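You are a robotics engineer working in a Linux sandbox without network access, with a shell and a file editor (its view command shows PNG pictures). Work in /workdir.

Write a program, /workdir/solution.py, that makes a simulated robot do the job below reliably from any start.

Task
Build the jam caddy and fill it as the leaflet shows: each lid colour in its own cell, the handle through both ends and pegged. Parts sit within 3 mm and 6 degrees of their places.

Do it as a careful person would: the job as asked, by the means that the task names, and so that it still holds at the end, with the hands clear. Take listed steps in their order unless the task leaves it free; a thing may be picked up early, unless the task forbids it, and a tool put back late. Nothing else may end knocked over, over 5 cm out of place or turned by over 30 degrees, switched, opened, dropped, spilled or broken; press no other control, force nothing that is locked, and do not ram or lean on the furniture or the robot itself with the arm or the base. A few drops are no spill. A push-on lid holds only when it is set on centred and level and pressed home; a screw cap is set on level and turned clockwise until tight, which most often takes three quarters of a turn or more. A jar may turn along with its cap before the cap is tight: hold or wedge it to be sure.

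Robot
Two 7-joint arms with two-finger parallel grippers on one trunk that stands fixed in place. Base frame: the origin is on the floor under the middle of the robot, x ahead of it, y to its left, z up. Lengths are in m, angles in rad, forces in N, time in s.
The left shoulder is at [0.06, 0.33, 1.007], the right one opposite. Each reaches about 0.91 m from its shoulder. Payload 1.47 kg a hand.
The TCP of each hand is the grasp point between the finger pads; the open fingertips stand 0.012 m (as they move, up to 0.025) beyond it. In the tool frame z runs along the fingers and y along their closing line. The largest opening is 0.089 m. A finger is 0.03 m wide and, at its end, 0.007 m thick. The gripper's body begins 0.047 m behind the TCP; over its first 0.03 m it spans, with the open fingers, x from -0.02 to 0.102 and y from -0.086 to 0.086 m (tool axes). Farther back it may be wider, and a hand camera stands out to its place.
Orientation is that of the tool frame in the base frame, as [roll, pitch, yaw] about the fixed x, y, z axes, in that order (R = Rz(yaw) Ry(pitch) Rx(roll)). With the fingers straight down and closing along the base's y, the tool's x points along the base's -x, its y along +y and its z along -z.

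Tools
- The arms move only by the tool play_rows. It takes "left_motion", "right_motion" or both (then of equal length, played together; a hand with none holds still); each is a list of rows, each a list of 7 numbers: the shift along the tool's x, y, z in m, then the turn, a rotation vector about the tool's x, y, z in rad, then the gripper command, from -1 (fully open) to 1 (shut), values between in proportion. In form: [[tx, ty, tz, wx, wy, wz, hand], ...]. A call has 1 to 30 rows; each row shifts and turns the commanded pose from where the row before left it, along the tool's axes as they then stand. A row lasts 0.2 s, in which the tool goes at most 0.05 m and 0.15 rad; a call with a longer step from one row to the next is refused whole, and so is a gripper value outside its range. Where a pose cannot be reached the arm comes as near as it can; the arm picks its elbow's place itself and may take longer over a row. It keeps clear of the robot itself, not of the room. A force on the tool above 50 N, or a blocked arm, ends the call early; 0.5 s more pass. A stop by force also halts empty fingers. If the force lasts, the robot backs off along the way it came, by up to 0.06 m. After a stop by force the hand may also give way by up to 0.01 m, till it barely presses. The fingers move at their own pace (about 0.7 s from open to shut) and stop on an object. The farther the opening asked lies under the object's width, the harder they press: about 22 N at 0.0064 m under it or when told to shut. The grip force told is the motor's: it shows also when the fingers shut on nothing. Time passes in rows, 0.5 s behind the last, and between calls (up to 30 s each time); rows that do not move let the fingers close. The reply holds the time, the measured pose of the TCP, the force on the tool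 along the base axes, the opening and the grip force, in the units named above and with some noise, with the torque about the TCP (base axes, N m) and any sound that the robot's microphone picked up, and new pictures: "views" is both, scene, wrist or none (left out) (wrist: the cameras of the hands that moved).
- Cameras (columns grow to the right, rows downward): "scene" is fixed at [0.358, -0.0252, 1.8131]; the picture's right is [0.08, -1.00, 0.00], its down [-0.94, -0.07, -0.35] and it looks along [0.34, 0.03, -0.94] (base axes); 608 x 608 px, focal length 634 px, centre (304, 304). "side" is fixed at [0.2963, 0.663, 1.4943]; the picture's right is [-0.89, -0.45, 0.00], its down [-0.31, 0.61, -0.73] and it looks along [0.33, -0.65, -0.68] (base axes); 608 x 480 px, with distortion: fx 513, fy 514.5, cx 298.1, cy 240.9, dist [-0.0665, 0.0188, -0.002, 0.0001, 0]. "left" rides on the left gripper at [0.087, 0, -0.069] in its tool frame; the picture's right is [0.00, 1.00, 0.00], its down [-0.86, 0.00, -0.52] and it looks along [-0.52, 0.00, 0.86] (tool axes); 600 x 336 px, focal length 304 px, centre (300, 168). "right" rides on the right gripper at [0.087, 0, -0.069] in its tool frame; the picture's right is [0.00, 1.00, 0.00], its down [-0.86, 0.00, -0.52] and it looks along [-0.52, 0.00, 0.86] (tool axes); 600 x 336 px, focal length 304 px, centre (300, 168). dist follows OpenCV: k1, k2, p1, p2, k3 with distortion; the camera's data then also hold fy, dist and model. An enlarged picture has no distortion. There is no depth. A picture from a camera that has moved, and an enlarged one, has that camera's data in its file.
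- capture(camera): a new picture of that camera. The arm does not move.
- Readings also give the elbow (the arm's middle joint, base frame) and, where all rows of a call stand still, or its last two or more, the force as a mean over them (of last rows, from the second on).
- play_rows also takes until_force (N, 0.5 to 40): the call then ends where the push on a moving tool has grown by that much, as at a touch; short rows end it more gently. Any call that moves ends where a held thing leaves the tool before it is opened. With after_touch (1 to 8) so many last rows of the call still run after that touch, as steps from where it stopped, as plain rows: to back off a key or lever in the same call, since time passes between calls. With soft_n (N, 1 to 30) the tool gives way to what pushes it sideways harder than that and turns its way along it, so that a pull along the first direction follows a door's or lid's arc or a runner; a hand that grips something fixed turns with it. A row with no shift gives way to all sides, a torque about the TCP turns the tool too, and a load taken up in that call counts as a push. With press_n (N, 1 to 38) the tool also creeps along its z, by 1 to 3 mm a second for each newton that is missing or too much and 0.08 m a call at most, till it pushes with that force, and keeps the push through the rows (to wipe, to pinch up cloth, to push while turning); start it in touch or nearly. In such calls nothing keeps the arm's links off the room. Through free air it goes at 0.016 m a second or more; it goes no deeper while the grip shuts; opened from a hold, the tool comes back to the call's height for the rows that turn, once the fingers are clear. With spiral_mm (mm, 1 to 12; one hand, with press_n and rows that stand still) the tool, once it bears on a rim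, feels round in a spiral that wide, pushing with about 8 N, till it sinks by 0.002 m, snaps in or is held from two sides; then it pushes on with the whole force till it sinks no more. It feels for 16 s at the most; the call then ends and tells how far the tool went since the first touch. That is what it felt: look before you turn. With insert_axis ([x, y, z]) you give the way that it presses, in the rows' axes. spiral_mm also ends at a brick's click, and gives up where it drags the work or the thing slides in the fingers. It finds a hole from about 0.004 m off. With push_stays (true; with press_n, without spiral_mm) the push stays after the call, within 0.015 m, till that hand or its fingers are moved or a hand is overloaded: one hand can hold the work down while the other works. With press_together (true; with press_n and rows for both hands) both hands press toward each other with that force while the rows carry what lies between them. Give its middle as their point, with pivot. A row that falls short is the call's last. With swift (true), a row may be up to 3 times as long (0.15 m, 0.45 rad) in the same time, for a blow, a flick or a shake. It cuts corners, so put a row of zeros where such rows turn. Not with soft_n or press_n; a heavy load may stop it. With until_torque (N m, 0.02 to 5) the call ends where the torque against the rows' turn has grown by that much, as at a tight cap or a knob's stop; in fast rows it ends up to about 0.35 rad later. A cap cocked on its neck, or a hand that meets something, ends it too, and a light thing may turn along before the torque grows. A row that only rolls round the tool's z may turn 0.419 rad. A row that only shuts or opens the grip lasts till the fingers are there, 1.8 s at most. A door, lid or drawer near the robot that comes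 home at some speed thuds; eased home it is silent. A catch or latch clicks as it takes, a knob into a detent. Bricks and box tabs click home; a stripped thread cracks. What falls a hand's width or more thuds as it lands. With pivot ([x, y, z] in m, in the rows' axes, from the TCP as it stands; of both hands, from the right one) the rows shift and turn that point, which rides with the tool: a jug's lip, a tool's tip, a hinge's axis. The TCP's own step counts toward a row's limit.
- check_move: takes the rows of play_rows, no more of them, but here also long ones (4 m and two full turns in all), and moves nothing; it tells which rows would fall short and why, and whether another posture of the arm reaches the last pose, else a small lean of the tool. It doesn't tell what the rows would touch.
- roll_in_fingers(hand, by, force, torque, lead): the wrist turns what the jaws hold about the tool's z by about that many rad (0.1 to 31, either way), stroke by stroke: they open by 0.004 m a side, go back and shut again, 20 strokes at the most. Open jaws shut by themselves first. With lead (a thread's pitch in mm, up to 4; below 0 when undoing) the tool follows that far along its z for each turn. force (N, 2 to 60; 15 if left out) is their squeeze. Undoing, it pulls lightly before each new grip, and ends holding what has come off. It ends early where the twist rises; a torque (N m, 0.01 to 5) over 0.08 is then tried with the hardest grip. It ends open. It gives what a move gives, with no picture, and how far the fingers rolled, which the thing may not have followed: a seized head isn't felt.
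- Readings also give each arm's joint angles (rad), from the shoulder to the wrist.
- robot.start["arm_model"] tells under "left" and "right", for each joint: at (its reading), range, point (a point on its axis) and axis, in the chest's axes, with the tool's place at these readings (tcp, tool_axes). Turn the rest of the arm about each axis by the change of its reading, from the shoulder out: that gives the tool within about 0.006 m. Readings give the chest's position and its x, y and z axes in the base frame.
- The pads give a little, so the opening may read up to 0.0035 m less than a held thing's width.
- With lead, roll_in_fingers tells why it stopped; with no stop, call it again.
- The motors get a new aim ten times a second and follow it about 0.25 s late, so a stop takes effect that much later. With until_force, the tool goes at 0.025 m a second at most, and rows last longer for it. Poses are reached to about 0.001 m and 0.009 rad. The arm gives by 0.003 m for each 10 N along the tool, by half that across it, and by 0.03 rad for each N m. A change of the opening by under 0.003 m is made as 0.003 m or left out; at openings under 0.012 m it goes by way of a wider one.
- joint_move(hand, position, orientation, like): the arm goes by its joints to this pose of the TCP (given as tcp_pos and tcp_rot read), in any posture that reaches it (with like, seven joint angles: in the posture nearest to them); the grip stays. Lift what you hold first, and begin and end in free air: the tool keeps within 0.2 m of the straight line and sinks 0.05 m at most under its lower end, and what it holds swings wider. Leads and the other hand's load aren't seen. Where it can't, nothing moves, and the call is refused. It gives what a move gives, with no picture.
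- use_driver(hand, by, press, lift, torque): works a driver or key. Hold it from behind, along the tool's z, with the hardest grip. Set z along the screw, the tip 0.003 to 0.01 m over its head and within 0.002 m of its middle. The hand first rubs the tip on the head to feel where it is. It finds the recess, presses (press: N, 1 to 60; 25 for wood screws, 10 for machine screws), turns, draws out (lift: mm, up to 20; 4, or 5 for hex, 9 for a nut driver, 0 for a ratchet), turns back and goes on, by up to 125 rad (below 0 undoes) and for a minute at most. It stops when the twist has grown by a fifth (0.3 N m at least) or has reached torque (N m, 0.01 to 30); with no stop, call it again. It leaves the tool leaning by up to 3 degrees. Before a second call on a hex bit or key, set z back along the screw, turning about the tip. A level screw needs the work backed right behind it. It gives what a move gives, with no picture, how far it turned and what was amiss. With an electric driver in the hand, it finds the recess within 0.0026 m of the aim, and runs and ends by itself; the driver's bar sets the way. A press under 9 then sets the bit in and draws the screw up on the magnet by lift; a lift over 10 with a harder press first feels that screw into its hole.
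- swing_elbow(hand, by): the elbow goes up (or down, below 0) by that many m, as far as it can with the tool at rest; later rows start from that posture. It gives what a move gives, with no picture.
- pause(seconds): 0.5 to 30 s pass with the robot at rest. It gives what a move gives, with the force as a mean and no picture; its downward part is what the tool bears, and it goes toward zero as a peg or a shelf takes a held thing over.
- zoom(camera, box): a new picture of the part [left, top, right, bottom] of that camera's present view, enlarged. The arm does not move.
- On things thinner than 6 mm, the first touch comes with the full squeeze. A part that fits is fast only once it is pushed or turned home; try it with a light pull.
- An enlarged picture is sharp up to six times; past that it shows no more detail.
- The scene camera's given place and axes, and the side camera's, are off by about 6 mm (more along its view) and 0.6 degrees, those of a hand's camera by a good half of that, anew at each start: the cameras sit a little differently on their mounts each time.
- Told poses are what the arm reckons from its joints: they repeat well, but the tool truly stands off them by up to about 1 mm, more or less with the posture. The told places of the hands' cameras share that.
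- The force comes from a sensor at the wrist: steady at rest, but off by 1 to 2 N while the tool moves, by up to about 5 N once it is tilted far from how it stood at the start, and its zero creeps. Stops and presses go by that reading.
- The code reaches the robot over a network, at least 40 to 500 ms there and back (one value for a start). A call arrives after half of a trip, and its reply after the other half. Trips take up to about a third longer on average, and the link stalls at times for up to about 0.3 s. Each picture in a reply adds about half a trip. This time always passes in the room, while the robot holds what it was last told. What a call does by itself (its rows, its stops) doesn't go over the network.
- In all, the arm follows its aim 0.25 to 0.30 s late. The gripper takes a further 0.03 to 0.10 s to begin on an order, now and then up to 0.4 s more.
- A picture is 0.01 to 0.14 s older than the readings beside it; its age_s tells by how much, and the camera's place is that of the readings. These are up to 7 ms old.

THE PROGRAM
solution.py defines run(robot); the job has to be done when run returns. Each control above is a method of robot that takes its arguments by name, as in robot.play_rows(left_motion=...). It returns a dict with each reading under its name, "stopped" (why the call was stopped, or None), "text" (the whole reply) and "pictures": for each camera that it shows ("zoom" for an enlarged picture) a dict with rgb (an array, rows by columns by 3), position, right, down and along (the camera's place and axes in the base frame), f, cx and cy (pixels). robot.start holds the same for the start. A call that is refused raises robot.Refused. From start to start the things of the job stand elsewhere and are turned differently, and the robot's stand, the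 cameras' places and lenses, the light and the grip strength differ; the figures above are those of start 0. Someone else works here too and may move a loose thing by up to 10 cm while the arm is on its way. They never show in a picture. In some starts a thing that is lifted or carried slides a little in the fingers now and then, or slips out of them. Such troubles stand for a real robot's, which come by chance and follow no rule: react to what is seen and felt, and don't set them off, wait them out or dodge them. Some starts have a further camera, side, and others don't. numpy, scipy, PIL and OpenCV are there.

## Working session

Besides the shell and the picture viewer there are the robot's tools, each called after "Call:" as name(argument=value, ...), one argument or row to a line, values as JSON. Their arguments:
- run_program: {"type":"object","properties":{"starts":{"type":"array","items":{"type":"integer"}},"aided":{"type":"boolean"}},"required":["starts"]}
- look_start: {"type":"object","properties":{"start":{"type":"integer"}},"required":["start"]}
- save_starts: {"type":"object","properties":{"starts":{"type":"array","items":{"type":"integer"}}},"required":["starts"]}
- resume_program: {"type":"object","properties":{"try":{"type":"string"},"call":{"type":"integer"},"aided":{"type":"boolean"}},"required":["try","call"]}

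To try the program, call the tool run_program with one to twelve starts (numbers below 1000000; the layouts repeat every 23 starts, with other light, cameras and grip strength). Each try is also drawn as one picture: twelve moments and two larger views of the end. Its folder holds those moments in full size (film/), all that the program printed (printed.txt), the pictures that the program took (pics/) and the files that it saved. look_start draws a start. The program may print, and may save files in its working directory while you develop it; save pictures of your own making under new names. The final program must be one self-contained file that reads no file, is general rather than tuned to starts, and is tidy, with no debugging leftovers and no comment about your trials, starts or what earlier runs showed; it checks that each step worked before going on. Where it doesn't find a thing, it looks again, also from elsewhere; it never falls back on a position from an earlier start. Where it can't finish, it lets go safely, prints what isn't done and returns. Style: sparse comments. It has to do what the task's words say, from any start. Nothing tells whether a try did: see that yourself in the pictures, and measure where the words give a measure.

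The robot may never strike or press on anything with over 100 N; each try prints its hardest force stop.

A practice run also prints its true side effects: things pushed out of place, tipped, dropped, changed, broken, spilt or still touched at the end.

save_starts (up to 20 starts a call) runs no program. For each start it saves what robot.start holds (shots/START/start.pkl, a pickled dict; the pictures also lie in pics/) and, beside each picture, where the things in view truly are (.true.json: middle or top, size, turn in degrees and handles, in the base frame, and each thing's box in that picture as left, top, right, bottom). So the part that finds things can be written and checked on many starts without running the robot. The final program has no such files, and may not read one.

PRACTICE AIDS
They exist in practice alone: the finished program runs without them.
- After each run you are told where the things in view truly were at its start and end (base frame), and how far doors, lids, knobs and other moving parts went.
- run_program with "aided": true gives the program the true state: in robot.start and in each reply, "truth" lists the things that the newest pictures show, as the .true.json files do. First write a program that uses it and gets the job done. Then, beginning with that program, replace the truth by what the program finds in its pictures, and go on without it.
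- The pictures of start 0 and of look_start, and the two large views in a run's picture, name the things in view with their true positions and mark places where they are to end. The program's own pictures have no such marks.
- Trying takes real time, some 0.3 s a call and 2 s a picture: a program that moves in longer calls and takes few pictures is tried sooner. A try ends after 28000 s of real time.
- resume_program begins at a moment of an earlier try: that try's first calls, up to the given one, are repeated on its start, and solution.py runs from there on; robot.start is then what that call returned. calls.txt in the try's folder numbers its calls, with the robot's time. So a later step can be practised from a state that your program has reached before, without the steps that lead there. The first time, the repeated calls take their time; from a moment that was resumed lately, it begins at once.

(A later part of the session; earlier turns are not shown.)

Call:
run_program(
  starts=[223,224,230,231,232,233,234,235,236,237,238,239],
  aided=true,
)

```text
start 223: the program ran to its end; ended at 703 s after 336 calls; force stops 0; side effects: none; picture: runs/049_start223/film.png
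truly, at the start (base frame, m): caddy frame middle [0.726, 0.056, 0.795], turned -89.0 degrees; side slat middle [0.571, 0.353, 0.748], turned -89.0 degrees; side slat middle [0.626, 0.354, 0.748], turned -89.0 degrees; long divider middle [0.684, 0.355, 0.748], turned -89.0 degrees; short divider middle [0.742, 0.426, 0.748], turned -89.0 degrees; short divider middle [0.744, 0.281, 0.748], turned -89.0 degrees; strawberry jam jar middle [0.671, -0.24, 0.76], turned -114.0 degrees; apricot jam jar middle [0.587, -0.327, 0.76], turned -97.0 degrees; plum jam jar middle [0.67, -0.155, 0.76], turned -80.0 degrees; gooseberry jam jar middle [0.586, -0.242, 0.76], turned -113.0 degrees; blueberry jam jar middle [0.672, -0.325, 0.76], turned -96.0 degrees; lemon jam jar middle [0.585, -0.157, 0.76], turned -79.0 degrees; handle bar middle [0.751, -0.234, 0.749], turned -89.0 degrees; peg middle [0.578, 0.213, 0.752], turned -89.0 degrees; peg middle [0.648, 0.214, 0.752], turned -89.0 degrees
truly, at the end (base frame, m): caddy frame middle [0.607, 0.054, 0.795], turned -90.0 degrees; side slat middle [0.666, 0.054, 0.756], turned -90.0 degrees; side slat middle [0.547, 0.054, 0.756], turned -90.0 degrees; long divider middle [0.708, -0.089, 0.737], turned 1.0 degrees; short divider middle [0.742, 0.426, 0.748], turned -89.0 degrees; short divider middle [0.744, 0.281, 0.748], turned -89.0 degrees; strawberry jam jar middle [0.671, -0.24, 0.76], turned -114.0 degrees; apricot jam jar middle [0.587, -0.327, 0.76], turned -97.0 degrees; plum jam jar middle [0.67, -0.155, 0.76], turned -80.0 degrees; gooseberry jam jar middle [0.586, -0.242, 0.76], turned -113.0 degrees; blueberry jam jar middle [0.672, -0.325, 0.76], turned -96.0 degrees; lemon jam jar middle [0.585,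 -0.157, 0.76], turned -79.0 degrees; handle bar middle [0.751, -0.234, 0.749], turned -89.0 degrees; peg middle [0.578, 0.213, 0.752], turned -89.0 degrees; peg middle [0.648, 0.214, 0.752], turned -89.0 degrees; cream work board middle [0.786, 0.057, 0.738], turned -89.0 degrees
Trying again: the slat has slipped from the fingers.
Trying again: the long divider has slipped from the fingers.
Trying again: the long divider is not the right way up.
Trying again: the long divider is not the right way up.
GAVEUP long divider the long divider is not the right way up
The caddy is built and filled.

start 224: the program ran to its end; ended at 1018 s after 449 calls; force stops 2, the hardest at 60 N; side effects: none; picture: runs/049_start224/film.png
truly, at the start (base frame, m): caddy frame middle [0.713, -0.066, 0.795], turned -91.0 degrees; side slat middle [0.567, 0.237, 0.748], turned -91.0 degrees; side slat middle [0.622, 0.236, 0.748], turned -91.0 degrees; long divider middle [0.68, 0.235, 0.748], turned -91.0 degrees; short divider middle [0.74, 0.304, 0.748], turned -91.0 degrees; short divider middle [0.738, 0.159, 0.748], turned -91.0 degrees; strawberry jam jar middle [0.648, -0.36, 0.76], turned -116.0 degrees; apricot jam jar middle [0.562, -0.443, 0.76], turned -99.0 degrees; plum jam jar middle [0.649, -0.275, 0.76], turned -82.0 degrees; gooseberry jam jar middle [0.563, -0.358, 0.76], turned -115.0 degrees; blueberry jam jar middle [0.647, -0.445, 0.76], turned -98.0 degrees; lemon jam jar middle [0.564, -0.273, 0.76], turned -81.0 degrees; handle bar middle [0.728, -0.356, 0.749], turned -91.0 degrees; peg middle [0.57, 0.097, 0.752], turned -91.0 degrees; peg middle [0.64, 0.095, 0.752], turned -91.0 degrees
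truly, at the end (base frame, m): caddy frame middle [0.596, -0.062, 0.795], turned -91.0 degrees; side slat middle [0.655, -0.062, 0.756], turned -90.0 degrees; side slat middle [0.537, -0.062, 0.756], turned 89.0 degrees; long divider middle [0.628, -0.023, 0.771], turned 34.0 degrees; short divider middle [0.742, 0.304, 0.748], turned -91.0 degrees; short divider middle [0.74, 0.157, 0.748], turned -91.0 degrees; strawberry jam jar middle [0.648, -0.36, 0.76], turned -116.0 degrees; apricot jam jar middle [0.562, -0.443, 0.76], turned -99.0 degrees; plum jam jar middle [0.649, -0.275, 0.76], turned -82.0 degrees; gooseberry jam jar middle [0.563, -0.358, 0.76], turned -115.0 degrees; blueberry jam jar middle [0.647, -0.445, 0.76], turned -98.0 degrees; lemon jam jar middle [0.564, -0.273, 0.76], turned -81.0 degrees; handle bar middle [0.728, -0.356, 0.749], turned -91.0 degrees; peg middle [0.57, 0.097, 0.752], turned -91.0 degrees; peg middle [0.64, 0.095, 0.752], turned -91.0 degrees; cream work board middle [0.773, -0.067, 0.738], turned -91.0 degrees
Trying again: the slat has slipped from the fingers.
Trying again: the long divider has slipped from the fingers.
Trying again: the right arm has met something.
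Trying again: the left hand does not come free.
GAVEUP long divider the right arm has met something
The caddy is built and filled.

start 230: the program ran to its end; ended at 888 s after 459 calls; force stops 0; side effects: none; picture: runs/049_start230/film.png
truly, at the start (base frame, m): caddy frame middle [0.746, 0.0, 0.795], turned -91.0 degrees; side slat middle [0.599, 0.302, 0.748], turned -91.0 degrees; side slat middle [0.654, 0.301, 0.748], turned -91.0 degrees; long divider middle [0.712, 0.301, 0.748], turned -91.0 degrees; short divider middle [0.772, 0.37, 0.748], turned -91.0 degrees; short divider middle [0.771, 0.225, 0.748], turned -91.0 degrees; strawberry jam jar middle [0.683, -0.294, 0.76], turned -116.0 degrees; apricot jam jar middle [0.597, -0.378, 0.76], turned -99.0 degrees; plum jam jar middle [0.684, -0.209, 0.76], turned -82.0 degrees; gooseberry jam jar middle [0.598, -0.293, 0.76], turned -115.0 degrees; blueberry jam jar middle [0.682, -0.379, 0.76], turned -98.0 degrees; lemon jam jar middle [0.599, -0.208, 0.76], turned -81.0 degrees; handle bar middle [0.763, -0.29, 0.749], turned -91.0 degrees; peg middle [0.603, 0.162, 0.752], turned -91.0 degrees; peg middle [0.673, 0.161, 0.752], turned -91.0 degrees
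truly, at the end (base frame, m): caddy frame middle [0.63, 0.007, 0.795], turned -90.0 degrees; side slat middle [0.689, 0.007, 0.756], turned -90.0 degrees; side slat middle [0.571, 0.007, 0.756], turned 90.0 degrees; long divider middle [0.629, 0.007, 0.756], turned -90.0 degrees; short divider middle [0.629, 0.035, 0.756], turned -180.0 degrees; short divider middle [0.63, -0.021, 0.756], turned 0.0 degrees; strawberry jam jar middle [0.683, -0.294, 0.76], turned -116.0 degrees; apricot jam jar middle [0.597, -0.378, 0.76], turned -99.0 degrees; plum jam jar middle [0.684, -0.209, 0.76], turned -82.0 degrees; gooseberry jam jar middle [0.598, -0.293, 0.76], turned -115.0 degrees; blueberry jam jar middle [0.682, -0.379, 0.76], turned -98.0 degrees; lemon jam jar middle [0.599, -0.208, 0.76], turned -81.0 degrees; handle bar middle [0.763, -0.29, 0.749], turned -91.0 degrees; peg middle [0.603, 0.162, 0.752], turned -91.0 degrees; peg middle [0.673, 0.161, 0.752], turned -91.0 degrees; cream work board middle [0.806, 0.0, 0.738], turned -91.0 degrees
Trying again: the slat has slipped from the fingers.
Trying again: the slat has slipped from the fingers.
Trying again: the short divider has slipped from the fingers.
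Trying again: the fingers do not get hold of the short divider.
The caddy is built and filled.

start 231: the program ran to its end; ended at 864 s after 459 calls; force stops 0; side effects: none; picture: runs/049_start231/film.png
truly, at the start (base frame, m): caddy frame middle [0.743, 0.02, 0.795], turned -87.0 degrees; side slat middle [0.576, 0.311, 0.748], turned -87.0 degrees; side slat middle [0.631, 0.314, 0.748], turned -87.0 degrees; long divider middle [0.689, 0.317, 0.748], turned -87.0 degrees; short divider middle [0.744, 0.39, 0.748], turned -87.0 degrees; short divider middle [0.752, 0.245, 0.748], turned -87.0 degrees; strawberry jam jar middle [0.7, -0.278, 0.76], turned -112.0 degrees; apricot jam jar middle [0.62, -0.368, 0.76], turned -95.0 degrees; plum jam jar middle [0.695, -0.193, 0.76], turned -78.0 degrees; gooseberry jam jar middle [0.615, -0.283, 0.76], turned -111.0 degrees; blueberry jam jar middle [0.705, -0.363, 0.76], turned -94.0 degrees; lemon jam jar middle [0.61, -0.198, 0.76], turned -77.0 degrees; handle bar middle [0.779, -0.269, 0.749], turned -87.0 degrees; peg middle [0.589, 0.171, 0.752], turned -87.0 degrees; peg middle [0.659, 0.175, 0.752], turned -87.0 degrees
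truly, at the end (base frame, m): caddy frame middle [0.613, 0.016, 0.795], turned -90.0 degrees; side slat middle [0.672, 0.016, 0.756], turned -90.0 degrees; side slat middle [0.554, 0.015, 0.756], turned -90.0 degrees; long divider middle [0.613, 0.016, 0.756], turned -90.0 degrees; short divider middle [0.613, -0.012, 0.756], turned -180.0 degrees; short divider middle [0.612, 0.044, 0.756], turned -180.0 degrees; strawberry jam jar middle [0.7, -0.278, 0.76], turned -112.0 degrees; apricot jam jar middle [0.62, -0.368, 0.76], turned -95.0 degrees; plum jam jar middle [0.695, -0.194, 0.76], turned -78.0 degrees; gooseberry jam jar middle [0.615, -0.283, 0.76], turned -111.0 degrees; blueberry jam jar middle [0.705, -0.363, 0.76], turned -94.0 degrees; lemon jam jar middle [0.61, -0.198, 0.76], turned -77.0 degrees; handle bar middle [0.779, -0.269, 0.749], turned -87.0 degrees; peg middle [0.589, 0.171, 0.752], turned -87.0 degrees; peg middle [0.659, 0.175, 0.752], turned -87.0 degrees; cream work board middle [0.803, 0.023, 0.738], turned -87.0 degrees
Trying again: the slat has slipped from the fingers.
Trying again: the short divider has slipped from the fingers.
Trying again: the short divider has slipped from the fingers.
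The caddy is built and filled.

start 232: the program ran to its end; ended at 630 s after 310 calls; force stops 2, the hardest at 62 N; side effects: none; picture: runs/049_start232/film.png
truly, at the start (base frame, m): caddy frame middle [0.716, 0.061, 0.795], turned -89.0 degrees; side slat middle [0.559, 0.357, 0.748], turned -89.0 degrees; side slat middle [0.614, 0.359, 0.748], turned -89.0 degrees; long divider middle [0.672, 0.36, 0.748], turned -89.0 degrees; short divider middle [0.73, 0.431, 0.748], turned -89.0 degrees; short divider middle [0.733, 0.286, 0.748], turned -89.0 degrees; strawberry jam jar middle [0.662, -0.236, 0.76], turned -114.0 degrees; apricot jam jar middle [0.579, -0.322, 0.76], turned -97.0 degrees; plum jam jar middle [0.66, -0.151, 0.76], turned -80.0 degrees; gooseberry jam jar middle [0.577, -0.237, 0.76], turned -113.0 degrees; blueberry jam jar middle [0.664, -0.321, 0.76], turned -96.0 degrees; lemon jam jar middle [0.575, -0.152, 0.76], turned -79.0 degrees; handle bar middle [0.742, -0.229, 0.749], turned -89.0 degrees; peg middle [0.567, 0.218, 0.752], turned -89.0 degrees; peg middle [0.637, 0.219, 0.752], turned -89.0 degrees; cream work board middle [0.776, 0.062, 0.738], turned -89.0 degrees
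truly, at the end (base frame, m): caddy frame middle [0.588, 0.05, 0.795], turned -90.0 degrees; side slat middle [0.647, 0.051, 0.756], turned -90.0 degrees; side slat middle [0.529, 0.05, 0.756], turned -90.0 degrees; long divider middle [0.629, 0.01, 0.773], turned -43.0 degrees; short divider middle [0.73, 0.431, 0.748], turned -89.0 degrees; short divider middle [0.733, 0.286, 0.748], turned -89.0 degrees; strawberry jam jar middle [0.662, -0.236, 0.76], turned -114.0 degrees; apricot jam jar middle [0.579, -0.322, 0.76], turned -97.0 degrees; plum jam jar middle [0.66, -0.151, 0.76], turned -80.0 degrees; gooseberry jam jar middle [0.577, -0.237, 0.76], turned -113.0 degrees; blueberry jam jar middle [0.664, -0.321, 0.76], turned -96.0 degrees; lemon jam jar middle [0.575, -0.152, 0.76], turned -79.0 degrees; handle bar middle [0.742, -0.229, 0.749], turned -89.0 degrees; peg middle [0.567, 0.217, 0.752], turned -89.0 degrees; peg middle [0.637, 0.219, 0.752], turned -89.0 degrees; cream work board middle [0.775, 0.062, 0.738], turned -89.0 degrees
Trying again: the slat has slipped from the fingers.
Trying again: the slat has slipped from the fingers.
Trying again: the long divider has slipped from the fingers.
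Trying again: the left arm has met something.
Trying again: the right hand does not come free.
GAVEUP long divider the left arm has met something
The caddy is built and filled.

start 233: the program ran to its end; ended at 715 s after 440 calls; force stops 0; side effects: none; picture: runs/049_start233/film.png
truly, at the start (base frame, m): caddy frame middle [0.745, -0.028, 0.795], turned -92.0 degrees; side slat middle [0.606, 0.277, 0.748], turned -92.0 degrees; side slat middle [0.661, 0.275, 0.748], turned -92.0 degrees; long divider middle [0.719, 0.273, 0.748], turned -92.0 degrees; short divider middle [0.78, 0.341, 0.748], turned -92.0 degrees; short divider middle [0.775, 0.196, 0.748], turned -92.0 degrees; strawberry jam jar middle [0.675, -0.321, 0.76], turned -117.0 degrees; apricot jam jar middle [0.587, -0.403, 0.76], turned -100.0 degrees; plum jam jar middle [0.678, -0.236, 0.76], turned -83.0 degrees; gooseberry jam jar middle [0.59, -0.318, 0.76], turned -116.0 degrees; blueberry jam jar middle [0.672, -0.406, 0.76], turned -99.0 degrees; lemon jam jar middle [0.593, -0.233, 0.76], turned -82.0 degrees; handle bar middle [0.755, -0.319, 0.749], turned -92.0 degrees; peg middle [0.606, 0.137, 0.752], turned -92.0 degrees; peg middle [0.676, 0.134, 0.752], turned -92.0 degrees
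truly, at the end (base frame, m): caddy frame middle [0.624, -0.02, 0.795], turned -90.0 degrees; side slat middle [0.684, -0.02, 0.756], turned -90.0 degrees; side slat middle [0.565, -0.02, 0.756], turned -90.0 degrees; long divider middle [0.624, -0.02, 0.756], turned -90.0 degrees; short divider middle [0.624, 0.008, 0.756], turned -180.0 degrees; short divider middle [0.624, -0.047, 0.756], turned 0.0 degrees; strawberry jam jar middle [0.675, -0.321, 0.76], turned -117.0 degrees; apricot jam jar middle [0.587, -0.403, 0.76], turned -100.0 degrees; plum jam jar middle [0.678, -0.236, 0.76], turned -83.0 degrees; gooseberry jam jar middle [0.59, -0.318, 0.76], turned -116.0 degrees; blueberry jam jar middle [0.672, -0.406, 0.76], turned -99.0 degrees; lemon jam jar middle [0.593, -0.233, 0.76], turned -82.0 degrees; handle bar middle [0.755, -0.319, 0.749], turned -92.0 degrees; peg middle [0.606, 0.137, 0.752], turned -92.0 degrees; peg middle [0.676, 0.134, 0.752], turned -92.0 degrees; cream work board middle [0.805, -0.03, 0.738], turned -92.0 degrees
Trying again: the slat has slipped from the fingers.
Trying again: the short divider has slipped from the fingers.
Trying again: the short divider has slipped from the fingers.
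Trying again: the short divider has slipped from the fingers.
The caddy is built and filled.

start 234: the program ran to its end; ended at 941 s after 424 calls; force stops 0; side effects: none; picture: runs/049_start234/film.png
truly, at the start (base frame, m): caddy frame middle [0.731, -0.01, 0.795], turned -92.0 degrees; side slat middle [0.589, 0.294, 0.748], turned -92.0 degrees; side slat middle [0.644, 0.293, 0.748], turned -92.0 degrees; long divider middle [0.702, 0.291, 0.748], turned -92.0 degrees; short divider middle [0.763, 0.359, 0.748], turned -92.0 degrees; short divider middle [0.759, 0.214, 0.748], turned -92.0 degrees; strawberry jam jar middle [0.663, -0.303, 0.76], turned -117.0 degrees; apricot jam jar middle [0.576, -0.386, 0.76], turned -100.0 degrees; plum jam jar middle [0.665, -0.218, 0.76], turned -83.0 degrees; gooseberry jam jar middle [0.578, -0.301, 0.76], turned -116.0 degrees; blueberry jam jar middle [0.661, -0.388, 0.76], turned -99.0 degrees; lemon jam jar middle [0.58, -0.216, 0.76], turned -82.0 degrees; handle bar middle [0.743, -0.3, 0.749], turned -92.0 degrees; peg middle [0.59, 0.154, 0.752], turned -92.0 degrees; peg middle [0.66, 0.152, 0.752], turned -92.0 degrees
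truly, at the end (base frame, m): caddy frame middle [0.61, -0.007, 0.795], turned -90.0 degrees; side slat middle [0.669, -0.008, 0.756], turned -90.0 degrees; side slat middle [0.55, -0.007, 0.756], turned -90.0 degrees; long divider middle [0.609, -0.007, 0.756], turned -90.0 degrees; short divider middle [0.609, 0.02, 0.756], turned 180.0 degrees; short divider middle [0.609, -0.036, 0.756], turned 0.0 degrees; strawberry jam jar middle [0.663, -0.303, 0.76], turned -117.0 degrees; apricot jam jar middle [0.576, -0.386, 0.76], turned -100.0 degrees; plum jam jar middle [0.665, -0.218, 0.76], turned -83.0 degrees; gooseberry jam jar middle [0.578, -0.301, 0.76], turned -116.0 degrees; blueberry jam jar middle [0.661, -0.388, 0.76], turned -99.0 degrees; lemon jam jar middle [0.58, -0.216, 0.76], turned -82.0 degrees; handle bar middle [0.743, -0.3, 0.749], turned -92.0 degrees; peg middle [0.59, 0.154, 0.752], turned -87.0 degrees; peg middle [0.661, 0.151, 0.752], turned -92.0 degrees; cream work board middle [0.791, -0.012, 0.738], turned -92.0 degrees
Trying again: the slat has slipped from the fingers.
Trying again: the slat has slipped from the fingers.
Trying again: the short divider has slipped from the fingers.
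The caddy is built and filled.

start 235: the program ran to its end; ended at 752 s after 415 calls; force stops 0; side effects: none; picture: runs/049_start235/film.png
truly, at the start (base frame, m): caddy frame middle [0.724, -0.043, 0.795], turned -93.0 degrees; side slat middle [0.588, 0.264, 0.748], turned -93.0 degrees; side slat middle [0.643, 0.261, 0.748], turned -93.0 degrees; long divider middle [0.7, 0.259, 0.748], turned -93.0 degrees; short divider middle [0.763, 0.326, 0.748], turned -93.0 degrees; short divider middle [0.756, 0.181, 0.748], turned -93.0 degrees; strawberry jam jar middle [0.65, -0.335, 0.76], turned -118.0 degrees; apricot jam jar middle [0.561, -0.416, 0.76], turned -101.0 degrees; plum jam jar middle [0.654, -0.25, 0.76], turned -84.0 degrees; gooseberry jam jar middle [0.565, -0.331, 0.76], turned -117.0 degrees; blueberry jam jar middle [0.646, -0.419, 0.76], turned -100.0 degrees; lemon jam jar middle [0.569, -0.246, 0.76], turned -83.0 degrees; handle bar middle [0.73, -0.333, 0.749], turned -93.0 degrees; peg middle [0.586, 0.124, 0.752], turned -93.0 degrees; peg middle [0.656, 0.121, 0.752], turned -93.0 degrees
truly, at the end (base frame, m): caddy frame middle [0.617, -0.041, 0.795], turned -90.0 degrees; side slat middle [0.676, -0.042, 0.756], turned -90.0 degrees; side slat middle [0.558, -0.04, 0.756], turned -90.0 degrees; long divider middle [0.617, -0.041, 0.756], turned -90.0 degrees; short divider middle [0.618, -0.014, 0.756], turned 180.0 degrees; short divider middle [0.617, -0.069, 0.756], turned 180.0 degrees; strawberry jam jar middle [0.65, -0.335, 0.76], turned -118.0 degrees; apricot jam jar middle [0.561, -0.415, 0.76], turned -101.0 degrees; plum jam jar middle [0.654, -0.25, 0.76], turned -84.0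 degrees; gooseberry jam jar middle [0.565, -0.331, 0.76], turned -117.0 degrees; blueberry jam jar middle [0.646, -0.419, 0.76], turned -100.0 degrees; lemon jam jar middle [0.569, -0.246, 0.76], turned -83.0 degrees; handle bar middle [0.73, -0.333, 0.749], turned -93.0 degrees; peg middle [0.586, 0.124, 0.752], turned -93.0 degrees; peg middle [0.656, 0.121, 0.752], turned -93.0 degrees; cream work board middle [0.784, -0.045, 0.738], turned -93.0 degrees
Trying again: the slat has slipped from the fingers.
Trying again: the long divider has slipped from the fingers.
Trying again: the short divider has slipped from the fingers.
The caddy is built and filled.

start 236: the program ran to its end; ended at 1061 s after 467 calls; force stops 0; side effects: none; picture: runs/049_start236/film.png
truly, at the start (base frame, m): caddy frame middle [0.742, 0.018, 0.795], turned -89.0 degrees; side slat middle [0.589, 0.316, 0.748], turned -89.0 degrees; side slat middle [0.644, 0.317, 0.748], turned -89.0 degrees; long divider middle [0.702, 0.317, 0.748], turned -89.0 degrees; short divider middle [0.76, 0.388, 0.748], turned -89.0 degrees; short divider middle [0.761, 0.243, 0.748], turned -89.0 degrees; strawberry jam jar middle [0.685, -0.278, 0.76], turned -114.0 degrees; apricot jam jar middle [0.601, -0.364, 0.76], turned -97.0 degrees; plum jam jar middle [0.684, -0.193, 0.76], turned -80.0 degrees; gooseberry jam jar middle [0.6, -0.279, 0.76], turned -113.0 degrees; blueberry jam jar middle [0.686, -0.363, 0.76], turned -96.0 degrees; lemon jam jar middle [0.599, -0.194, 0.76], turned -79.0 degrees; handle bar middle [0.765, -0.272, 0.749], turned -89.0 degrees; peg middle [0.595, 0.176, 0.752], turned -89.0 degrees; peg middle [0.665, 0.177, 0.752], turned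 -89.0 degrees
truly, at the end (base frame, m): caddy frame middle [0.624, 0.016, 0.795], turned -90.0 degrees; side slat middle [0.683, 0.016, 0.756], turned -90.0 degrees; side slat middle [0.564, 0.015, 0.756], turned -90.0 degrees; long divider middle [0.624, 0.016, 0.756], turned -89.0 degrees; short divider middle [0.624, -0.012, 0.756], turned 1.0 degrees; short divider middle [0.623, 0.044, 0.756], turned 1.0 degrees; strawberry jam jar middle [0.685, -0.278, 0.76], turned -114.0 degrees; apricot jam jar middle [0.601, -0.364, 0.76], turned -97.0 degrees; plum jam jar middle [0.684, -0.193, 0.76], turned -80.0 degrees; gooseberry jam jar middle [0.6, -0.279, 0.76], turned -113.0 degrees; blueberry jam jar middle [0.686, -0.363, 0.76], turned -96.0 degrees; lemon jam jar middle [0.599, -0.194, 0.76], turned -79.0 degrees; handle bar middle [0.765, -0.272, 0.749], turned -89.0 degrees; peg middle [0.595, 0.176, 0.752], turned -89.0 degrees; peg middle [0.665, 0.177, 0.752], turned -125.0 degrees; cream work board middle [0.802, 0.018, 0.738], turned -89.0 degrees
Trying again: the slat has slipped from the fingers.
Trying again: the short divider has slipped from the fingers.
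Trying again: the short divider has slipped from the fingers.
The caddy is built and filled.

start 237: the program ran to its end; ended at 895 s after 451 calls; force stops 0; side effects: none; picture: runs/049_start237/film.png
truly, at the start (base frame, m): caddy frame middle [0.737, -0.038, 0.795], turned -92.0 degrees; side slat middle [0.597, 0.267, 0.748], turned -92.0 degrees; side slat middle [0.652, 0.265, 0.748], turned -92.0 degrees; long divider middle [0.71, 0.263, 0.748], turned -92.0 degrees; short divider middle [0.771, 0.331, 0.748], turned -92.0 degrees; short divider middle [0.767, 0.186, 0.748], turned -92.0 degrees; strawberry jam jar middle [0.667, -0.331, 0.76], turned -117.0 degrees; apricot jam jar middle [0.579, -0.413, 0.76], turned -100.0 degrees; plum jam jar middle [0.67, -0.246, 0.76], turned -83.0 degrees; gooseberry jam jar middle [0.582, -0.328, 0.76], turned -116.0 degrees; blueberry jam jar middle [0.664, -0.415, 0.76], turned -99.0 degrees; lemon jam jar middle [0.585, -0.243, 0.76], turned -82.0 degrees; handle bar middle [0.747, -0.328, 0.749], turned -92.0 degrees; peg middle [0.597, 0.127, 0.752], turned -92.0 degrees; peg middle [0.667, 0.125, 0.752], turned -92.0 degrees
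truly, at the end (base frame, m): caddy frame middle [0.622, -0.031, 0.795], turned -89.0 degrees; side slat middle [0.681, -0.031, 0.756], turned -89.0 degrees; side slat middle [0.563, -0.032, 0.756], turned -89.0 degrees; long divider middle [0.622, -0.031, 0.756], turned -89.0 degrees; short divider middle [0.621, -0.004, 0.756], turned -180.0 degrees; short divider middle [0.622, -0.059, 0.756], turned -180.0 degrees; strawberry jam jar middle [0.667, -0.331, 0.76], turned -117.0 degrees; apricot jam jar middle [0.579, -0.413, 0.76], turned -100.0 degrees; plum jam jar middle [0.67, -0.246, 0.76], turned -83.0 degrees; gooseberry jam jar middle [0.582, -0.328, 0.76], turned -116.0 degrees; blueberry jam jar middle [0.664, -0.415, 0.76], turned -99.0 degrees; lemon jam jar middle [0.585, -0.243, 0.76], turned -82.0 degrees; handle bar middle [0.747, -0.328, 0.749], turned -92.0 degrees; peg middle [0.598, 0.127, 0.752], turned -92.0 degrees; peg middle [0.668, 0.125, 0.752], turned -92.0 degrees; cream work board middle [0.797, -0.04, 0.738], turned -92.0 degrees
Trying again: the slat has slipped from the fingers.
Trying again: the long divider has slipped from the fingers.
Trying again: the short divider has slipped from the fingers.
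The caddy is built and filled.

start 238: the program ran to its end; ended at 736 s after 433 calls; force stops 0; side effects: none; picture: runs/049_start238/film.png
truly, at the start (base frame, m): caddy frame middle [0.732, -0.077, 0.795], turned -93.0 degrees; side slat middle [0.601, 0.231, 0.748], turned -93.0 degrees; side slat middle [0.656, 0.228, 0.748], turned -93.0 degrees; long divider middle [0.714, 0.224, 0.748], turned -93.0 degrees; short divider middle [0.777, 0.291, 0.748], turned -93.0 degrees; short divider middle [0.768, 0.146, 0.748], turned -93.0 degrees; strawberry jam jar middle [0.655, -0.368, 0.76], turned -118.0 degrees; apricot jam jar middle [0.564, -0.448, 0.76], turned -101.0 degrees; plum jam jar middle [0.66, -0.283, 0.76], turned -84.0 degrees; gooseberry jam jar middle [0.57, -0.363, 0.76], turned -117.0 degrees; blueberry jam jar middle [0.649, -0.453, 0.76], turned -100.0 degrees; lemon jam jar middle [0.575, -0.278, 0.76], turned -83.0 degrees; handle bar middle [0.735, -0.368, 0.749], turned -93.0 degrees; peg middle [0.597, 0.091, 0.752], turned -93.0 degrees; peg middle [0.667, 0.087, 0.752], turned -93.0 degrees
truly, at the end (base frame, m): caddy frame middle [0.611, -0.068, 0.795], turned -90.0 degrees; side slat middle [0.671, -0.068, 0.756], turned -90.0 degrees; side slat middle [0.552, -0.067, 0.756], turned -90.0 degrees; long divider middle [0.611, -0.067, 0.756], turned -90.0 degrees; short divider middle [0.611, -0.039, 0.756], turned -180.0 degrees; short divider middle [0.611, -0.095, 0.756], turned 1.0 degrees; strawberry jam jar middle [0.655, -0.368, 0.76], turned -118.0 degrees; apricot jam jar middle [0.565, -0.448, 0.76], turned -101.0 degrees; plum jam jar middle [0.66, -0.283, 0.76], turned -84.0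 degrees; gooseberry jam jar middle [0.57, -0.363, 0.76], turned -117.0 degrees; blueberry jam jar middle [0.649, -0.453, 0.76], turned -100.0 degrees; lemon jam jar middle [0.575, -0.278, 0.76], turned -83.0 degrees; handle bar middle [0.735, -0.368, 0.749], turned -93.0 degrees; peg middle [0.597, 0.091, 0.752], turned -93.0 degrees; peg middle [0.667, 0.087, 0.752], turned -93.0 degrees; cream work board middle [0.792, -0.081, 0.738], turned -93.0 degrees
Trying again: the slat has slipped from the fingers.
Trying again: the slat has slipped from the fingers.
Trying again: the slat has slipped from the fingers.
Trying again: the short divider has slipped from the fingers.
The caddy is built and filled.

start 239: the program ran to its end; ended at 819 s after 457 calls; force stops 0; side effects: none; picture: runs/049_start239/film.png
truly, at the start (base frame, m): caddy frame middle [0.743, -0.07, 0.795], turned -93.0 degrees; side slat middle [0.607, 0.236, 0.748], turned -93.0 degrees; side slat middle [0.662, 0.234, 0.748], turned -93.0 degrees; long divider middle [0.72, 0.231, 0.748], turned -93.0 degrees; short divider middle [0.782, 0.299, 0.748], turned -93.0 degrees; short divider middle [0.776, 0.154, 0.748], turned -93.0 degrees; strawberry jam jar middle [0.67, -0.362, 0.76], turned -118.0 degrees; apricot jam jar middle [0.582, -0.443, 0.76], turned -101.0 degrees; plum jam jar middle [0.674, -0.277, 0.76], turned -84.0 degrees; gooseberry jam jar middle [0.585, -0.358, 0.76], turned -117.0 degrees; blueberry jam jar middle [0.667, -0.447, 0.76], turned -100.0 degrees; lemon jam jar middle [0.589, -0.273, 0.76], turned -83.0 degrees; handle bar middle [0.75, -0.361, 0.749], turned -93.0 degrees; peg middle [0.606, 0.096, 0.752], turned -93.0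 degrees; peg middle [0.676, 0.093, 0.752], turned -93.0 degrees
truly, at the end (base frame, m): caddy frame middle [0.622, -0.064, 0.795], turned -90.0 degrees; side slat middle [0.681, -0.064, 0.756], turned 90.0 degrees; side slat middle [0.563, -0.064, 0.756], turned -90.0 degrees; long divider middle [0.621, -0.065, 0.756], turned -90.0 degrees; short divider middle [0.68, 0.323, 0.734], turned -1.0 degrees; short divider middle [0.621, -0.093, 0.756], turned 0.0 degrees; strawberry jam jar middle [0.67, -0.362, 0.76], turned -118.0 degrees; apricot jam jar middle [0.582, -0.443, 0.76], turned -101.0 degrees; plum jam jar middle [0.674, -0.277, 0.76], turned -84.0 degrees; gooseberry jam jar middle [0.585, -0.358, 0.76], turned -117.0 degrees; blueberry jam jar middle [0.667, -0.447, 0.76], turned -100.0 degrees; lemon jam jar middle [0.589, -0.273, 0.76], turned -83.0 degrees; handle bar middle [0.75, -0.36, 0.749], turned -93.0 degrees; peg middle [0.606, 0.096, 0.752], turned -93.0 degrees; peg middle [0.676, 0.094, 0.752], turned -99.0 degrees; cream work board middle [0.803, -0.073, 0.738], turned -93.0 degrees
Trying again: the slat has slipped from the fingers.
Trying again: the short divider has slipped from the fingers.
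Trying again: the short divider has slipped from the fingers.
Trying again: the right arm has met something.
Trying again: the right arm has met something.
GAVEUP short divider the right arm has met something
The caddy is built and filled.
```

```bash
cd /workdir; grep -h "PICK" runs/049_start*/log.txt | awk '{print $2,$3,$4,$5}' | sed 's/ w[0-9].*//' | sort | uniq -c; for n in 223 224 232 239; do echo "== $n"; grep -nE "DROP|TROUBLE|PICK|found|   ->|set_down|hand_over|GAVEUP" runs/049_start$n/log.txt | cut -c1-200 | tail -16; done
```

```text
      1 long divider ok anyhow
      6 long divider ok plain
      5 short divider ok anyhow
     13 short divider ok plain
      1 slat MISS anyhow
      2 slat ok anyhow
     14 slat ok plain
== 223
274:   found  long divider (584.2,52.8,766.3 h38.28 t93.7)
276:   -> right 34.0 (599.0,63.7,787.0 h129.16 t174.9) slant False held [  0.38  17.    21.86  64.26 -76.58  76.58]
285:PICK2 long divider ok plain w34/34 est [597.  64. 765.] h38 t93 true [0.598, 0.064, 0.765] -52.0 92 tool (599.0,63.7,787.0 h129.16 t174.9)
288:set_down right [call 226, 767s]
295:TROUBLE the long divider is not the right way up
329:   found  long divider (710.0,-106.4,736.9 h89.97 t90.0)
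331:   -> right 34.0 (710.0,-89.4,756.0 h179.97 t180.0) slant False held [  0.    17.    19.13  69.28 -69.28  69.28]
341:PICK3 long divider ok plain w34/34 est [709. -89. 737.] h90 t90 true [0.709, -0.089, 0.737] 0.0 90 tool (710.0,-89.4,756.0 h179.97 t180.0)
344:set_down right [call 268, 913s]
354:TROUBLE the long divider is not the right way up
389:   found  long divider (713.1,-105.8,736.9 h90.74 t90.0)
391:   -> right 34.0 (708.7,-88.8,758.4 h-179.26 t170.0) slant False held [  0.38  17.    21.86  64.26 -76.58  76.58]
401:PICK4 long divider ok plain w34/34 est [712. -89. 737.] h91 t90 true [0.712, -0.088, 0.737] 1.0 90 tool (708.7,-88.8,758.4 h-179.26 t170.0)
404:set_down right [call 314, 1072s]
414:TROUBLE the long divider is not the right way up
435:GAVEUP long divider the long divider is not the right way up
== 224
404:   -> left 19.9 (728.0,227.8,772.1 h89.06 t180.0) slant False held [  0.04  -5.51  11.35 -32.44  32.17  85.66]
414:PICK4 long divider ok anyhow w20/16 est [722. 228. 748.] h-1 t139 true [0.724, 0.226, 0.748] -91.0 147 tool (728.0,227.8,772.1 h89.06 t180.0)
417:set_down left [call 357, 1430s]
440:   found  long divider (703.9,-85.8,765.3 h179.15 t179.2)
442:   -> right 11.8 (702.9,-157.8,767.7 h-90.85 t170.1) slant False held [70.55 -0.   14.68 -7.85 -7.85 89.75]
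451:PICK5 long divider ok plain w12/12 est [703. -86. 748.] h179 t179 true [0.704, -0.085, 0.748] -91.0 180 tool (702.9,-157.8,767.7 h-90.85 t170.1)
454:hand_over right long divider [call 393, 1561s]
468:hand_over left long divider [call 408, 1626s]
473:TROUBLE the right arm has met something
476:TROUBLE a call was refused (it found no way there; nothing moved)
481:TROUBLE the left hand does not come free
490:hand_over left long divider [call 422, 1679s]
494:TROUBLE the right arm has met something
498:  File "solution.py", line 1641, in hand_over
515:GAVEUP long divider the right arm has met something
522:TROUBLE the left hand does not come free
== 232
257:   -> left 11.8 (672.8,359.5,773.9 h91.15 t165.0) slant False held [ -12.65    0.     41.18 -119.27  119.27  -15.7 ]
270:DROP long divider (671.9,359.7,857.3 h1.93 t0.2)
271:TROUBLE the long divider has slipped from the fingers
309:   found  long divider (672.5,359.0,765.3 h1.19 t178.5)
311:   -> left 11.8 (674.2,280.8,769.3 h-88.81 t154.8) slant False held [ 69.15  -0.    36.78 -19.61 -19.61  88.44]
322:PICK3 long divider ok plain w12/12 est [672. 359. 748.] h1 t179 true [0.672, 0.359, 0.748] -89.0 1 tool (674.2,280.8,769.3 h-88.81 t154.8)
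325:hand_over left long divider [call 251, 855s]
342:hand_over right long divider [call 269, 943s]
347:TROUBLE the left arm has met something
350:TROUBLE a call was refused (it found no way there; nothing moved)
355:TROUBLE the right hand does not come free
364:hand_over right long divider [call 283, 1012s]
368:TROUBLE the left arm has met something
372:  File "solution.py", line 1641, in hand_over
389:GAVEUP long divider the left arm has met something
396:TROUBLE the right hand does not come free
== 239
377:   -> left 5.8 (773.0,196.8,773.9 h87.32 t163.9) slant False held [  25.02   -0.     51.14 -119.27  119.27  -15.7 ]
427:   -> left 5.8 (777.1,263.0,773.6 h-92.80 t164.2) slant False held [  25.02   -0.     51.14 -119.27  119.27  -15.7 ]
439:DROP short divider (669.1,60.8,884.6 h114.80 t1.6)
440:TROUBLE the short divider has slipped from the fingers
478:   found  short divider (747.0,207.6,746.3 h115.49 t90.0)
480:   -> left 34.0 (716.7,174.3,770.8 h-154.51 t170.0) slant False held [ 36.79 -17.    31.32 -73.72  61.86  61.86]
490:PICK2 short divider ok plain w34/34 est [754. 192. 746.] h115 t90 true [0.755, 0.192, 0.746] 25.0 90 tool (716.7,174.3,770.8 h-154.51 t170.0)
493:hand_over left short divider [call 397, 1223s]
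501:TROUBLE the right arm has met something
515:hand_over left short divider [call 414, 1277s]
519:TROUBLE the right arm has met something
532:hand_over left short divider [call 426, 1319s]
536:TROUBLE the right arm has met something
540:  File "solution.py", line 1641, in hand_over
557:GAVEUP short divider the right arm has met something
568:set_down left [call 440, 1363s]
```

```bash
cd /workdir && sed -n '454,494p' runs/049_start224/log.txt | cut -c1-190; echo; sed -n '493,519p' runs/049_start239/log.txt | cut -c1-190
```

```text
hand_over right long divider [call 393, 1561s]
  #394 play_ r (536.1,-102.7,962.4 h-164.01 t135.0) w12.0 F[-1.2 -0.6 -1.6] sp177 j7 -0.5 ey-303   
  #395 play_ l (399.9,149.7,850.1 h89.82 t180.0) w50.0 F[-0.1  -0.34  0.36] sp327 j7 -1.1 ey323   
  #396 play_ l (636.3,39.1,1010.4 h-149.72 t135.0) w50.0 F[-0.2 -0.4  0.4] sp155 j7 0.2 ey275   
  #397 play_ l (636.3,39.2,1010.3 h-149.83 t135.0) w50.0 F[-0.16 -0.45  0.48] sp155 j7 0.2 ey275   
 settle long divider 0.95 0.64 d[-2.03 -0.05  0.8  -0.44  2.47  0.03]
  #401 play_ l (643.0,10.5,974.0 h-148.19 t132.3) w50.0 F[ 0.  -0.3  0.5] sp157 j7 0.1 ey259   
  #402 play_ l (653.0,-21.7,944.4 h-148.28 t132.2) w50.0 F[ 0.  -0.6  0.9] sp143 j7 0.1 ey241 4  
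  #403 play_ l (652.9,-21.4,943.7 h-148.31 t132.4) w34.4 F[-0.06 -0.39  0.51] sp143 j7 0.1 ey241   
  #404 play_ r (536.4,-102.8,962.3 h-164.01 t135.1) w23.9 F[-1.27 -0.56 -1.38] sp177 j7 -0.5 ey-303   
  #405 play_ r (554.0,-163.8,1025.4 h-164.01 t135.1) w23.9 F[-1.4 -0.7 -2. ] sp141 j7 -0.5 ey-318   
  #406 play_ r (400.0,-149.5,908.2 h-89.87 t179.7) w23.9 F[-0.3 -0.7 -1.2] sp308 j7 -1.1 ey-333   
  #407 joint r (400.3,-149.9,849.9 h-90.05 t179.9) w23.9 F[-0.6 -0.5 -1.3] sp328 j7 -1.1 ey-318   
  #408 play_ r (400.1,-150.0,850.1 h-90.05 t179.8) w88.8 F[-0.66 -0.56 -1.28] sp328 j7 -1.1 ey-318   
hand_over left long divider [call 408, 1626s]
  #409 play_ l (603.4,-45.1,952.1 h116.66 t177.4) w34.4 F[ 0.  -0.4  0. ] sp46 j7 -0.6 ey184   
  #410 play_ l (557.2,-67.2,957.4 h41.63 t134.8) w34.4 F[-0.1 -0.5  0.2] sp210 j7 -2.7 ey281   
  #411 play_ r (400.2,-150.0,850.0 h-90.05 t179.8) w27.6 F[-0.93 -0.78 -1.23] sp328 j7 -1.1 ey-318   
  #412 play_ r (494.0,-122.7,947.3 h-112.38 t162.9) w27.6 F[-1.3 -0.1 -2.5] sp158 j7 -0.9 ey-288  stopped in row 11 (right hand): the force on the tool passed its limit at 6 
TROUBLE the right arm has met something
clear_hands  [call 412, 1654s]
  #413 play_ r (493.6,-122.3,948.6 h-113.70 t161.9) w35.6 F[-1.13 -0.36 -1.63] sp155 j7 -0.9 ey-287   
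TROUBLE a call was refused (it found no way there; nothing moved)
  #414 play_ r (397.0,-147.5,853.2 h-91.19 t178.9) w35.6 F[-0.6 -0.6 -1.2] sp324 j7 -1.1 ey-319   
  #415 play_ r (396.9,-147.7,853.4 h-91.19 t178.9) w35.6 F[-0.73 -0.69 -1.2 ] sp324 j7 -1.1 ey-319   
  #416 play_ r (396.9,-147.7,853.4 h-91.19 t178.9) w88.3 F[-0.7  -0.67 -1.21] sp324 j7 -1.1 ey-319   
  #417 play_ l (586.7,-43.7,960.7 h46.49 t136.8) w34.4 F[-0.1  -0.39  0.08] sp189 j7 -2.6 ey284 10  
TROUBLE the left hand does not come free
clear_hands  [call 417, 1668s]
  #418 play_ r (396.9,-147.7,853.4 h-91.19 t178.9) w88.3 F[-0.74 -0.67 -1.19] sp324 j7 -1.1 ey-319   
  #419 play_ r (396.9,-147.7,853.4 h-91.19 t178.9) w88.3 F[-0.76 -0.68 -1.19] sp324 j7 -1.1 ey-319   
  #420 play_ l (586.7,-43.7,960.7 h46.49 t136.8) w34.4 F[-0.09 -0.35  0.14] sp189 j7 -2.6 ey284 10  
  #421 play_ l (607.2,166.6,948.4 h46.37 t136.8) w34.4 F[ 0.  -0.3  0. ] sp222 j7 -3.0 ey332   
check_frame  [call 421, 1677s]
draw_frame_near  [call 422, 1679s]
set_in long divider [call 422, 1679s]
hand_over left long divider [call 422, 1679s]
  #423 play_ l (555.8,-67.5,957.4 h41.32 t135.1) w34.0 F[ 0.  -0.4  0.1] sp211 j7 -2.7 ey282   
  #424 play_ r (396.9,-147.7,853.3 h-91.19 t178.9) w27.2 F[-0.76 -0.72 -1.23] sp324 j7 -1.1 ey-319   
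  #425 play_ r (491.3,-121.8,946.4 h-112.78 t163.0) w27.2 F[-1.3 -1.8 -3.4] sp159 j7 -0.9 ey-288  stopped in row 11 (right hand): the force on the tool passed its limit at 5 
TROUBLE the right arm has met something

hand_over left short divider [call 397, 1223s]
  #398 play_ r (408.6,-156.6,911.8 h-103.29 t178.4) w88.9 F[ 0.2 -0.3  0.8] sp295 j7 -0.9 ey-331   
  #399 play_ r (400.6,-150.0,907.7 h-90.10 t179.9) w88.9 F[0.1 0.1 0.9] sp307 j7 -1.1 ey-336   
  #400 joint r (400.3,-149.8,849.4 h-90.22 t180.0) w88.9 F[ 0.2 -0.4  0.9] sp327 j7 -1.1 ey-319   
  #401 play_ l (603.4,-25.0,952.2 h137.11 t133.7) w33.8 F[-2.1  0.  -1.6] sp75 j7 -0.5 ey288   
  #402 play_ l (603.5,-25.0,952.3 h137.11 t133.7) w33.8 F[-2.42  0.15 -1.67] sp75 j7 -0.5 ey288   
  #403 play_ r (400.1,-149.9,850.1 h-90.22 t179.9) w21.6 F[0.07 0.09 0.53] sp328 j7 -1.1 ey-319   
  #404 play_ r (584.0,-159.6,1004.0 h-42.05 t141.1) w21.6 F[-0.1  0.1  0.6] sp240 j7 -2.2 ey-464  stopped in row 16 (right hand): the arm was blocked (forearm on something o 
TROUBLE the right arm has met something
clear_hands  [call 404, 1255s]
  #405 play_ l (602.3,-26.3,952.4 h137.11 t133.7) w33.8 F[-2.33 -0.4  -1.88] sp76 j7 -0.5 ey287 10  
  #406 play_ l (641.0,163.9,929.9 h137.15 t133.8) w33.8 F[-2.2 -0.2 -1.7] sp65 j7 -0.7 ey352   
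  #407 play_ l (640.9,163.8,929.7 h137.11 t133.7) w33.8 F[-2.42 -0.21 -1.88] sp65 j7 -0.8 ey352   
  #408 play_ r (584.0,-159.5,1004.1 h-42.02 t141.1) w29.5 F[-0.19  0.06  0.54] sp241 j7 -2.2 ey-464   
  #409 play_ r (584.0,-159.5,1004.1 h-42.02 t141.1) w29.5 F[-0.22  0.08  0.55] sp241 j7 -2.2 ey-464 10  
  #410 swing r (584.1,-159.7,1004.0 h-41.98 t141.0) w29.5 F[-0.1 -0.3  0.7] sp241 j7 -2.6 ey-374   
  #411 play_ r (399.4,-150.3,908.3 h-89.99 t179.7) w29.5 F[-0.1  0.2  0.6] sp308 j7 -1.0 ey-362   
  #412 joint r (400.1,-149.8,849.4 h-89.99 t179.9) w29.5 F[-0.1 -0.3  0.7] sp327 j7 -1.1 ey-319   
  #413 play_ r (399.9,-150.0,849.7 h-89.99 t179.9) w88.9 F[ 0.06 -0.12  0.8 ] sp328 j7 -1.1 ey-320   
check_frame  [call 413, 1276s]
draw_frame_near  [call 414, 1277s]
set_in short divider [call 414, 1277s]
hand_over left short divider [call 414, 1277s]
  #415 play_ l (603.8,-26.8,951.4 h137.11 t133.7) w33.8 F[-2.4 -0.2 -1.5] sp74 j7 -0.5 ey289   
  #416 play_ r (399.9,-150.0,849.7 h-89.99 t179.9) w22.0 F[ 0.03 -0.12  0.77] sp328 j7 -1.1 ey-320   
  #417 play_ r (579.4,-161.0,1000.9 h-44.10 t141.6) w22.0 F[-0.1 -0.5  0.7] sp246 j7 -2.1 ey-468  stopped in row 16 (right hand): the arm was blocked; the commanded pose is  
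TROUBLE the right arm has met something
```

```bash
cd /workdir && grep -c hand_over runs/049_start*/log.txt | tr '\n' ' '; sed -n '325,368p' runs/049_start232/log.txt | cut -c1-170; ls runs/049_start224/film
```

```text
runs/049_start223/log.txt:0 runs/049_start224/log.txt:5 runs/049_start230/log.txt:1 runs/049_start231/log.txt:2 runs/049_start232/log.txt:4 runs/049_start233/log.txt:0 runs/049_start234/log.txt:2 runs/049_start235/log.txt:0 runs/049_start236/log.txt:2 runs/049_start237/log.txt:1 runs/049_start238/log.txt:0 runs/049_start239/log.txt:5 hand_over left long divider [call 251, 855s]
  #252 play_ r (500.0,-69.7,980.7 h62.40 t160.7) w88.7 F[ 0.3 -0.8 -0.3] sp246 j7 2.5 ey-314 10  
  #253 joint r (399.8,-149.5,980.1 h-90.10 t179.8) w88.7 F[ 0.7 -0.1  0.1] sp270 j7 -1.0 ey-356   
  #254 joint r (400.1,-149.9,849.9 h-89.70 t179.9) w88.7 F[0.6 0.3 0.2] sp328 j7 -1.1 ey-322   
  #255 play_ l (535.2,100.3,975.3 h166.25 t135.2) w12.0 F[ 0.2  0.  -0.7] sp181 j7 -0.5 ey311   
  #256 play_ r (399.9,-150.0,849.8 h-90.22 t179.8) w50.0 F[ 0.7  -0.11 -0.04] sp328 j7 -1.1 ey-322   
  #257 play_ r (605.9,-68.9,988.5 h143.81 t138.5) w50.0 F[-0.8 -2.2 -1.1] sp155 j7 0.3 ey-291   
  #258 play_ r (623.7,-61.3,995.6 h132.50 t135.1) w50.0 F[-0.7 -2.3 -1.4] sp169 j7 0.4 ey-290   
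 settle long divider 0.70 0.77 d[ 0.71  1.05 -1.79 -0.29 -0.46  0.13]
  #262 play_ r (629.6,-27.5,964.5 h131.63 t134.4) w50.0 F[-0.5 -2.4 -1.1] sp167 j7 0.3 ey-276   
  #263 play_ r (638.0,3.2,933.3 h131.45 t134.3) w50.0 F[-0.5 -2.4 -1.4] sp156 j7 0.3 ey-261 4  
  #264 play_ r (637.9,2.6,932.8 h131.84 t134.5) w34.0 F[-0.81 -2.76 -1.35] sp156 j7 0.3 ey-261   
  #265 play_ l (535.4,100.6,975.7 h165.79 t135.2) w23.9 F[0.11 0.04 0.23] sp180 j7 -0.5 ey311   
  #266 play_ l (550.3,162.0,1038.3 h165.79 t135.2) w23.9 F[ 0.1 -0.1 -0.2] sp145 j7 -0.4 ey325   
  #267 play_ l (399.8,150.0,908.0 h89.76 t179.7) w23.9 F[ 0.2 -0.3 -0.2] sp307 j7 -1.1 ey327   
  #268 joint l (400.2,150.0,850.0 h89.99 t179.8) w23.9 F[0.  0.  0.2] sp327 j7 -1.1 ey319   
  #269 play_ l (400.0,150.0,849.8 h89.87 t179.7) w88.7 F[0.24 0.02 0.05] sp328 j7 -1.1 ey320   
hand_over right long divider [call 269, 943s]
  #270 play_ r (599.6,21.4,943.1 h-148.06 t169.0) w34.0 F[ 0.6 -0.4 -0.2] sp17 j7 -0.1 ey-196   
  #271 play_ r (550.5,55.1,958.2 h-42.13 t135.0) w34.0 F[-0.4 -2.5 -1.8] sp221 j7 -2.7 ey-298   
  #272 play_ l (400.1,150.0,849.8 h89.87 t179.7) w27.2 F[ 0.22 -0.02 -0.17] sp328 j7 -1.1 ey320   
  #273 play_ l (485.2,115.7,944.0 h109.39 t164.9) w27.2 F[ 1.  -0.4 -0.8] sp163 j7 -0.9 ey287  stopped in row 11 (left hand): the force on the tool passed its limit at 62
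TROUBLE the left arm has met something
clear_hands  [call 273, 981s]
  #274 play_ l (484.5,114.2,945.1 h111.25 t163.5) w35.2 F[-0.24  0.21 -0.19] sp160 j7 -0.9 ey286   
TROUBLE a call was refused (it found no way there; nothing moved)
  #275 play_ l (395.7,145.7,852.8 h91.99 t178.4) w35.2 F[ 0.4 -0.2 -0.1] sp323 j7 -1.1 ey318   
  #276 play_ l (395.7,145.7,853.2 h91.98 t178.4) w35.2 F[ 0.36 -0.09 -0.04] sp323 j7 -1.1 ey319   
  #277 play_ l (395.6,145.7,853.1 h91.98 t178.4) w88.7 F[ 0.37 -0.08 -0.02] sp323 j7 -1.1 ey319   
  #278 play_ r (578.3,34.5,962.8 h-45.41 t137.3) w34.0 F[-0.44 -2.13 -1.72] sp199 j7 -2.6 ey-300 10  
TROUBLE the right hand does not come free
clear_hands  [call 278, 999s]
  #279 play_ l (395.6,145.7,853.1 h91.99 t178.4) w88.7 F[ 0.36 -0.1  -0.03] sp323 j7 -1.1 ey319   
  #280 play_ l (395.6,145.7,853.1 h91.98 t178.4) w88.7 F[ 0.36 -0.1  -0.03] sp323 j7 -1.1 ey319   
  #281 play_ r (578.3,34.5,962.8 h-45.41 t137.3) w34.0 F[-0.38 -2.08 -1.79] sp199 j7 -2.6 ey-300 10  
  #282 play_ r (610.3,-170.3,945.8 h-45.41 t137.3) w34.0 F[-0.5 -2.2 -1.9] sp219 j7 -3.0 ey-344   
check_frame  [call 282, 1010s]
draw_frame_near  [call 283, 1012s]
set_in long divider [call 283, 1012s]
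hand_over right long divider [call 283, 1012s]
  #284 play_ r (548.5,55.1,958.2 h-41.22 t135.0) w34.0 F[-0.2 -2.3 -2. ] sp223 j7 -2.7 ey-298   
  #285 play_ l (395.6,145.7,853.1 h91.99 t178.3) w27.9 F[ 0.13 -0.44 -0.16] sp323 j7 -1.1 ey319   
  #286 play_ l (480.4,113.5,943.2 h110.86 t163.2) w27.9 F[-0.5  0.  -0.9] sp164 j7 -0.9 ey287  stopped in row 10 (left hand): the force on the tool passed its limit at 60
TROUBLE the left arm has met something
00_0s.png
01_28s.png
02_62s.png
03_115s.png
04_170s.png
05_214s.png
06_323s.png
07_402s.png
08_571s.png
09_802s.png
10_891s.png
11_1018s.png
```

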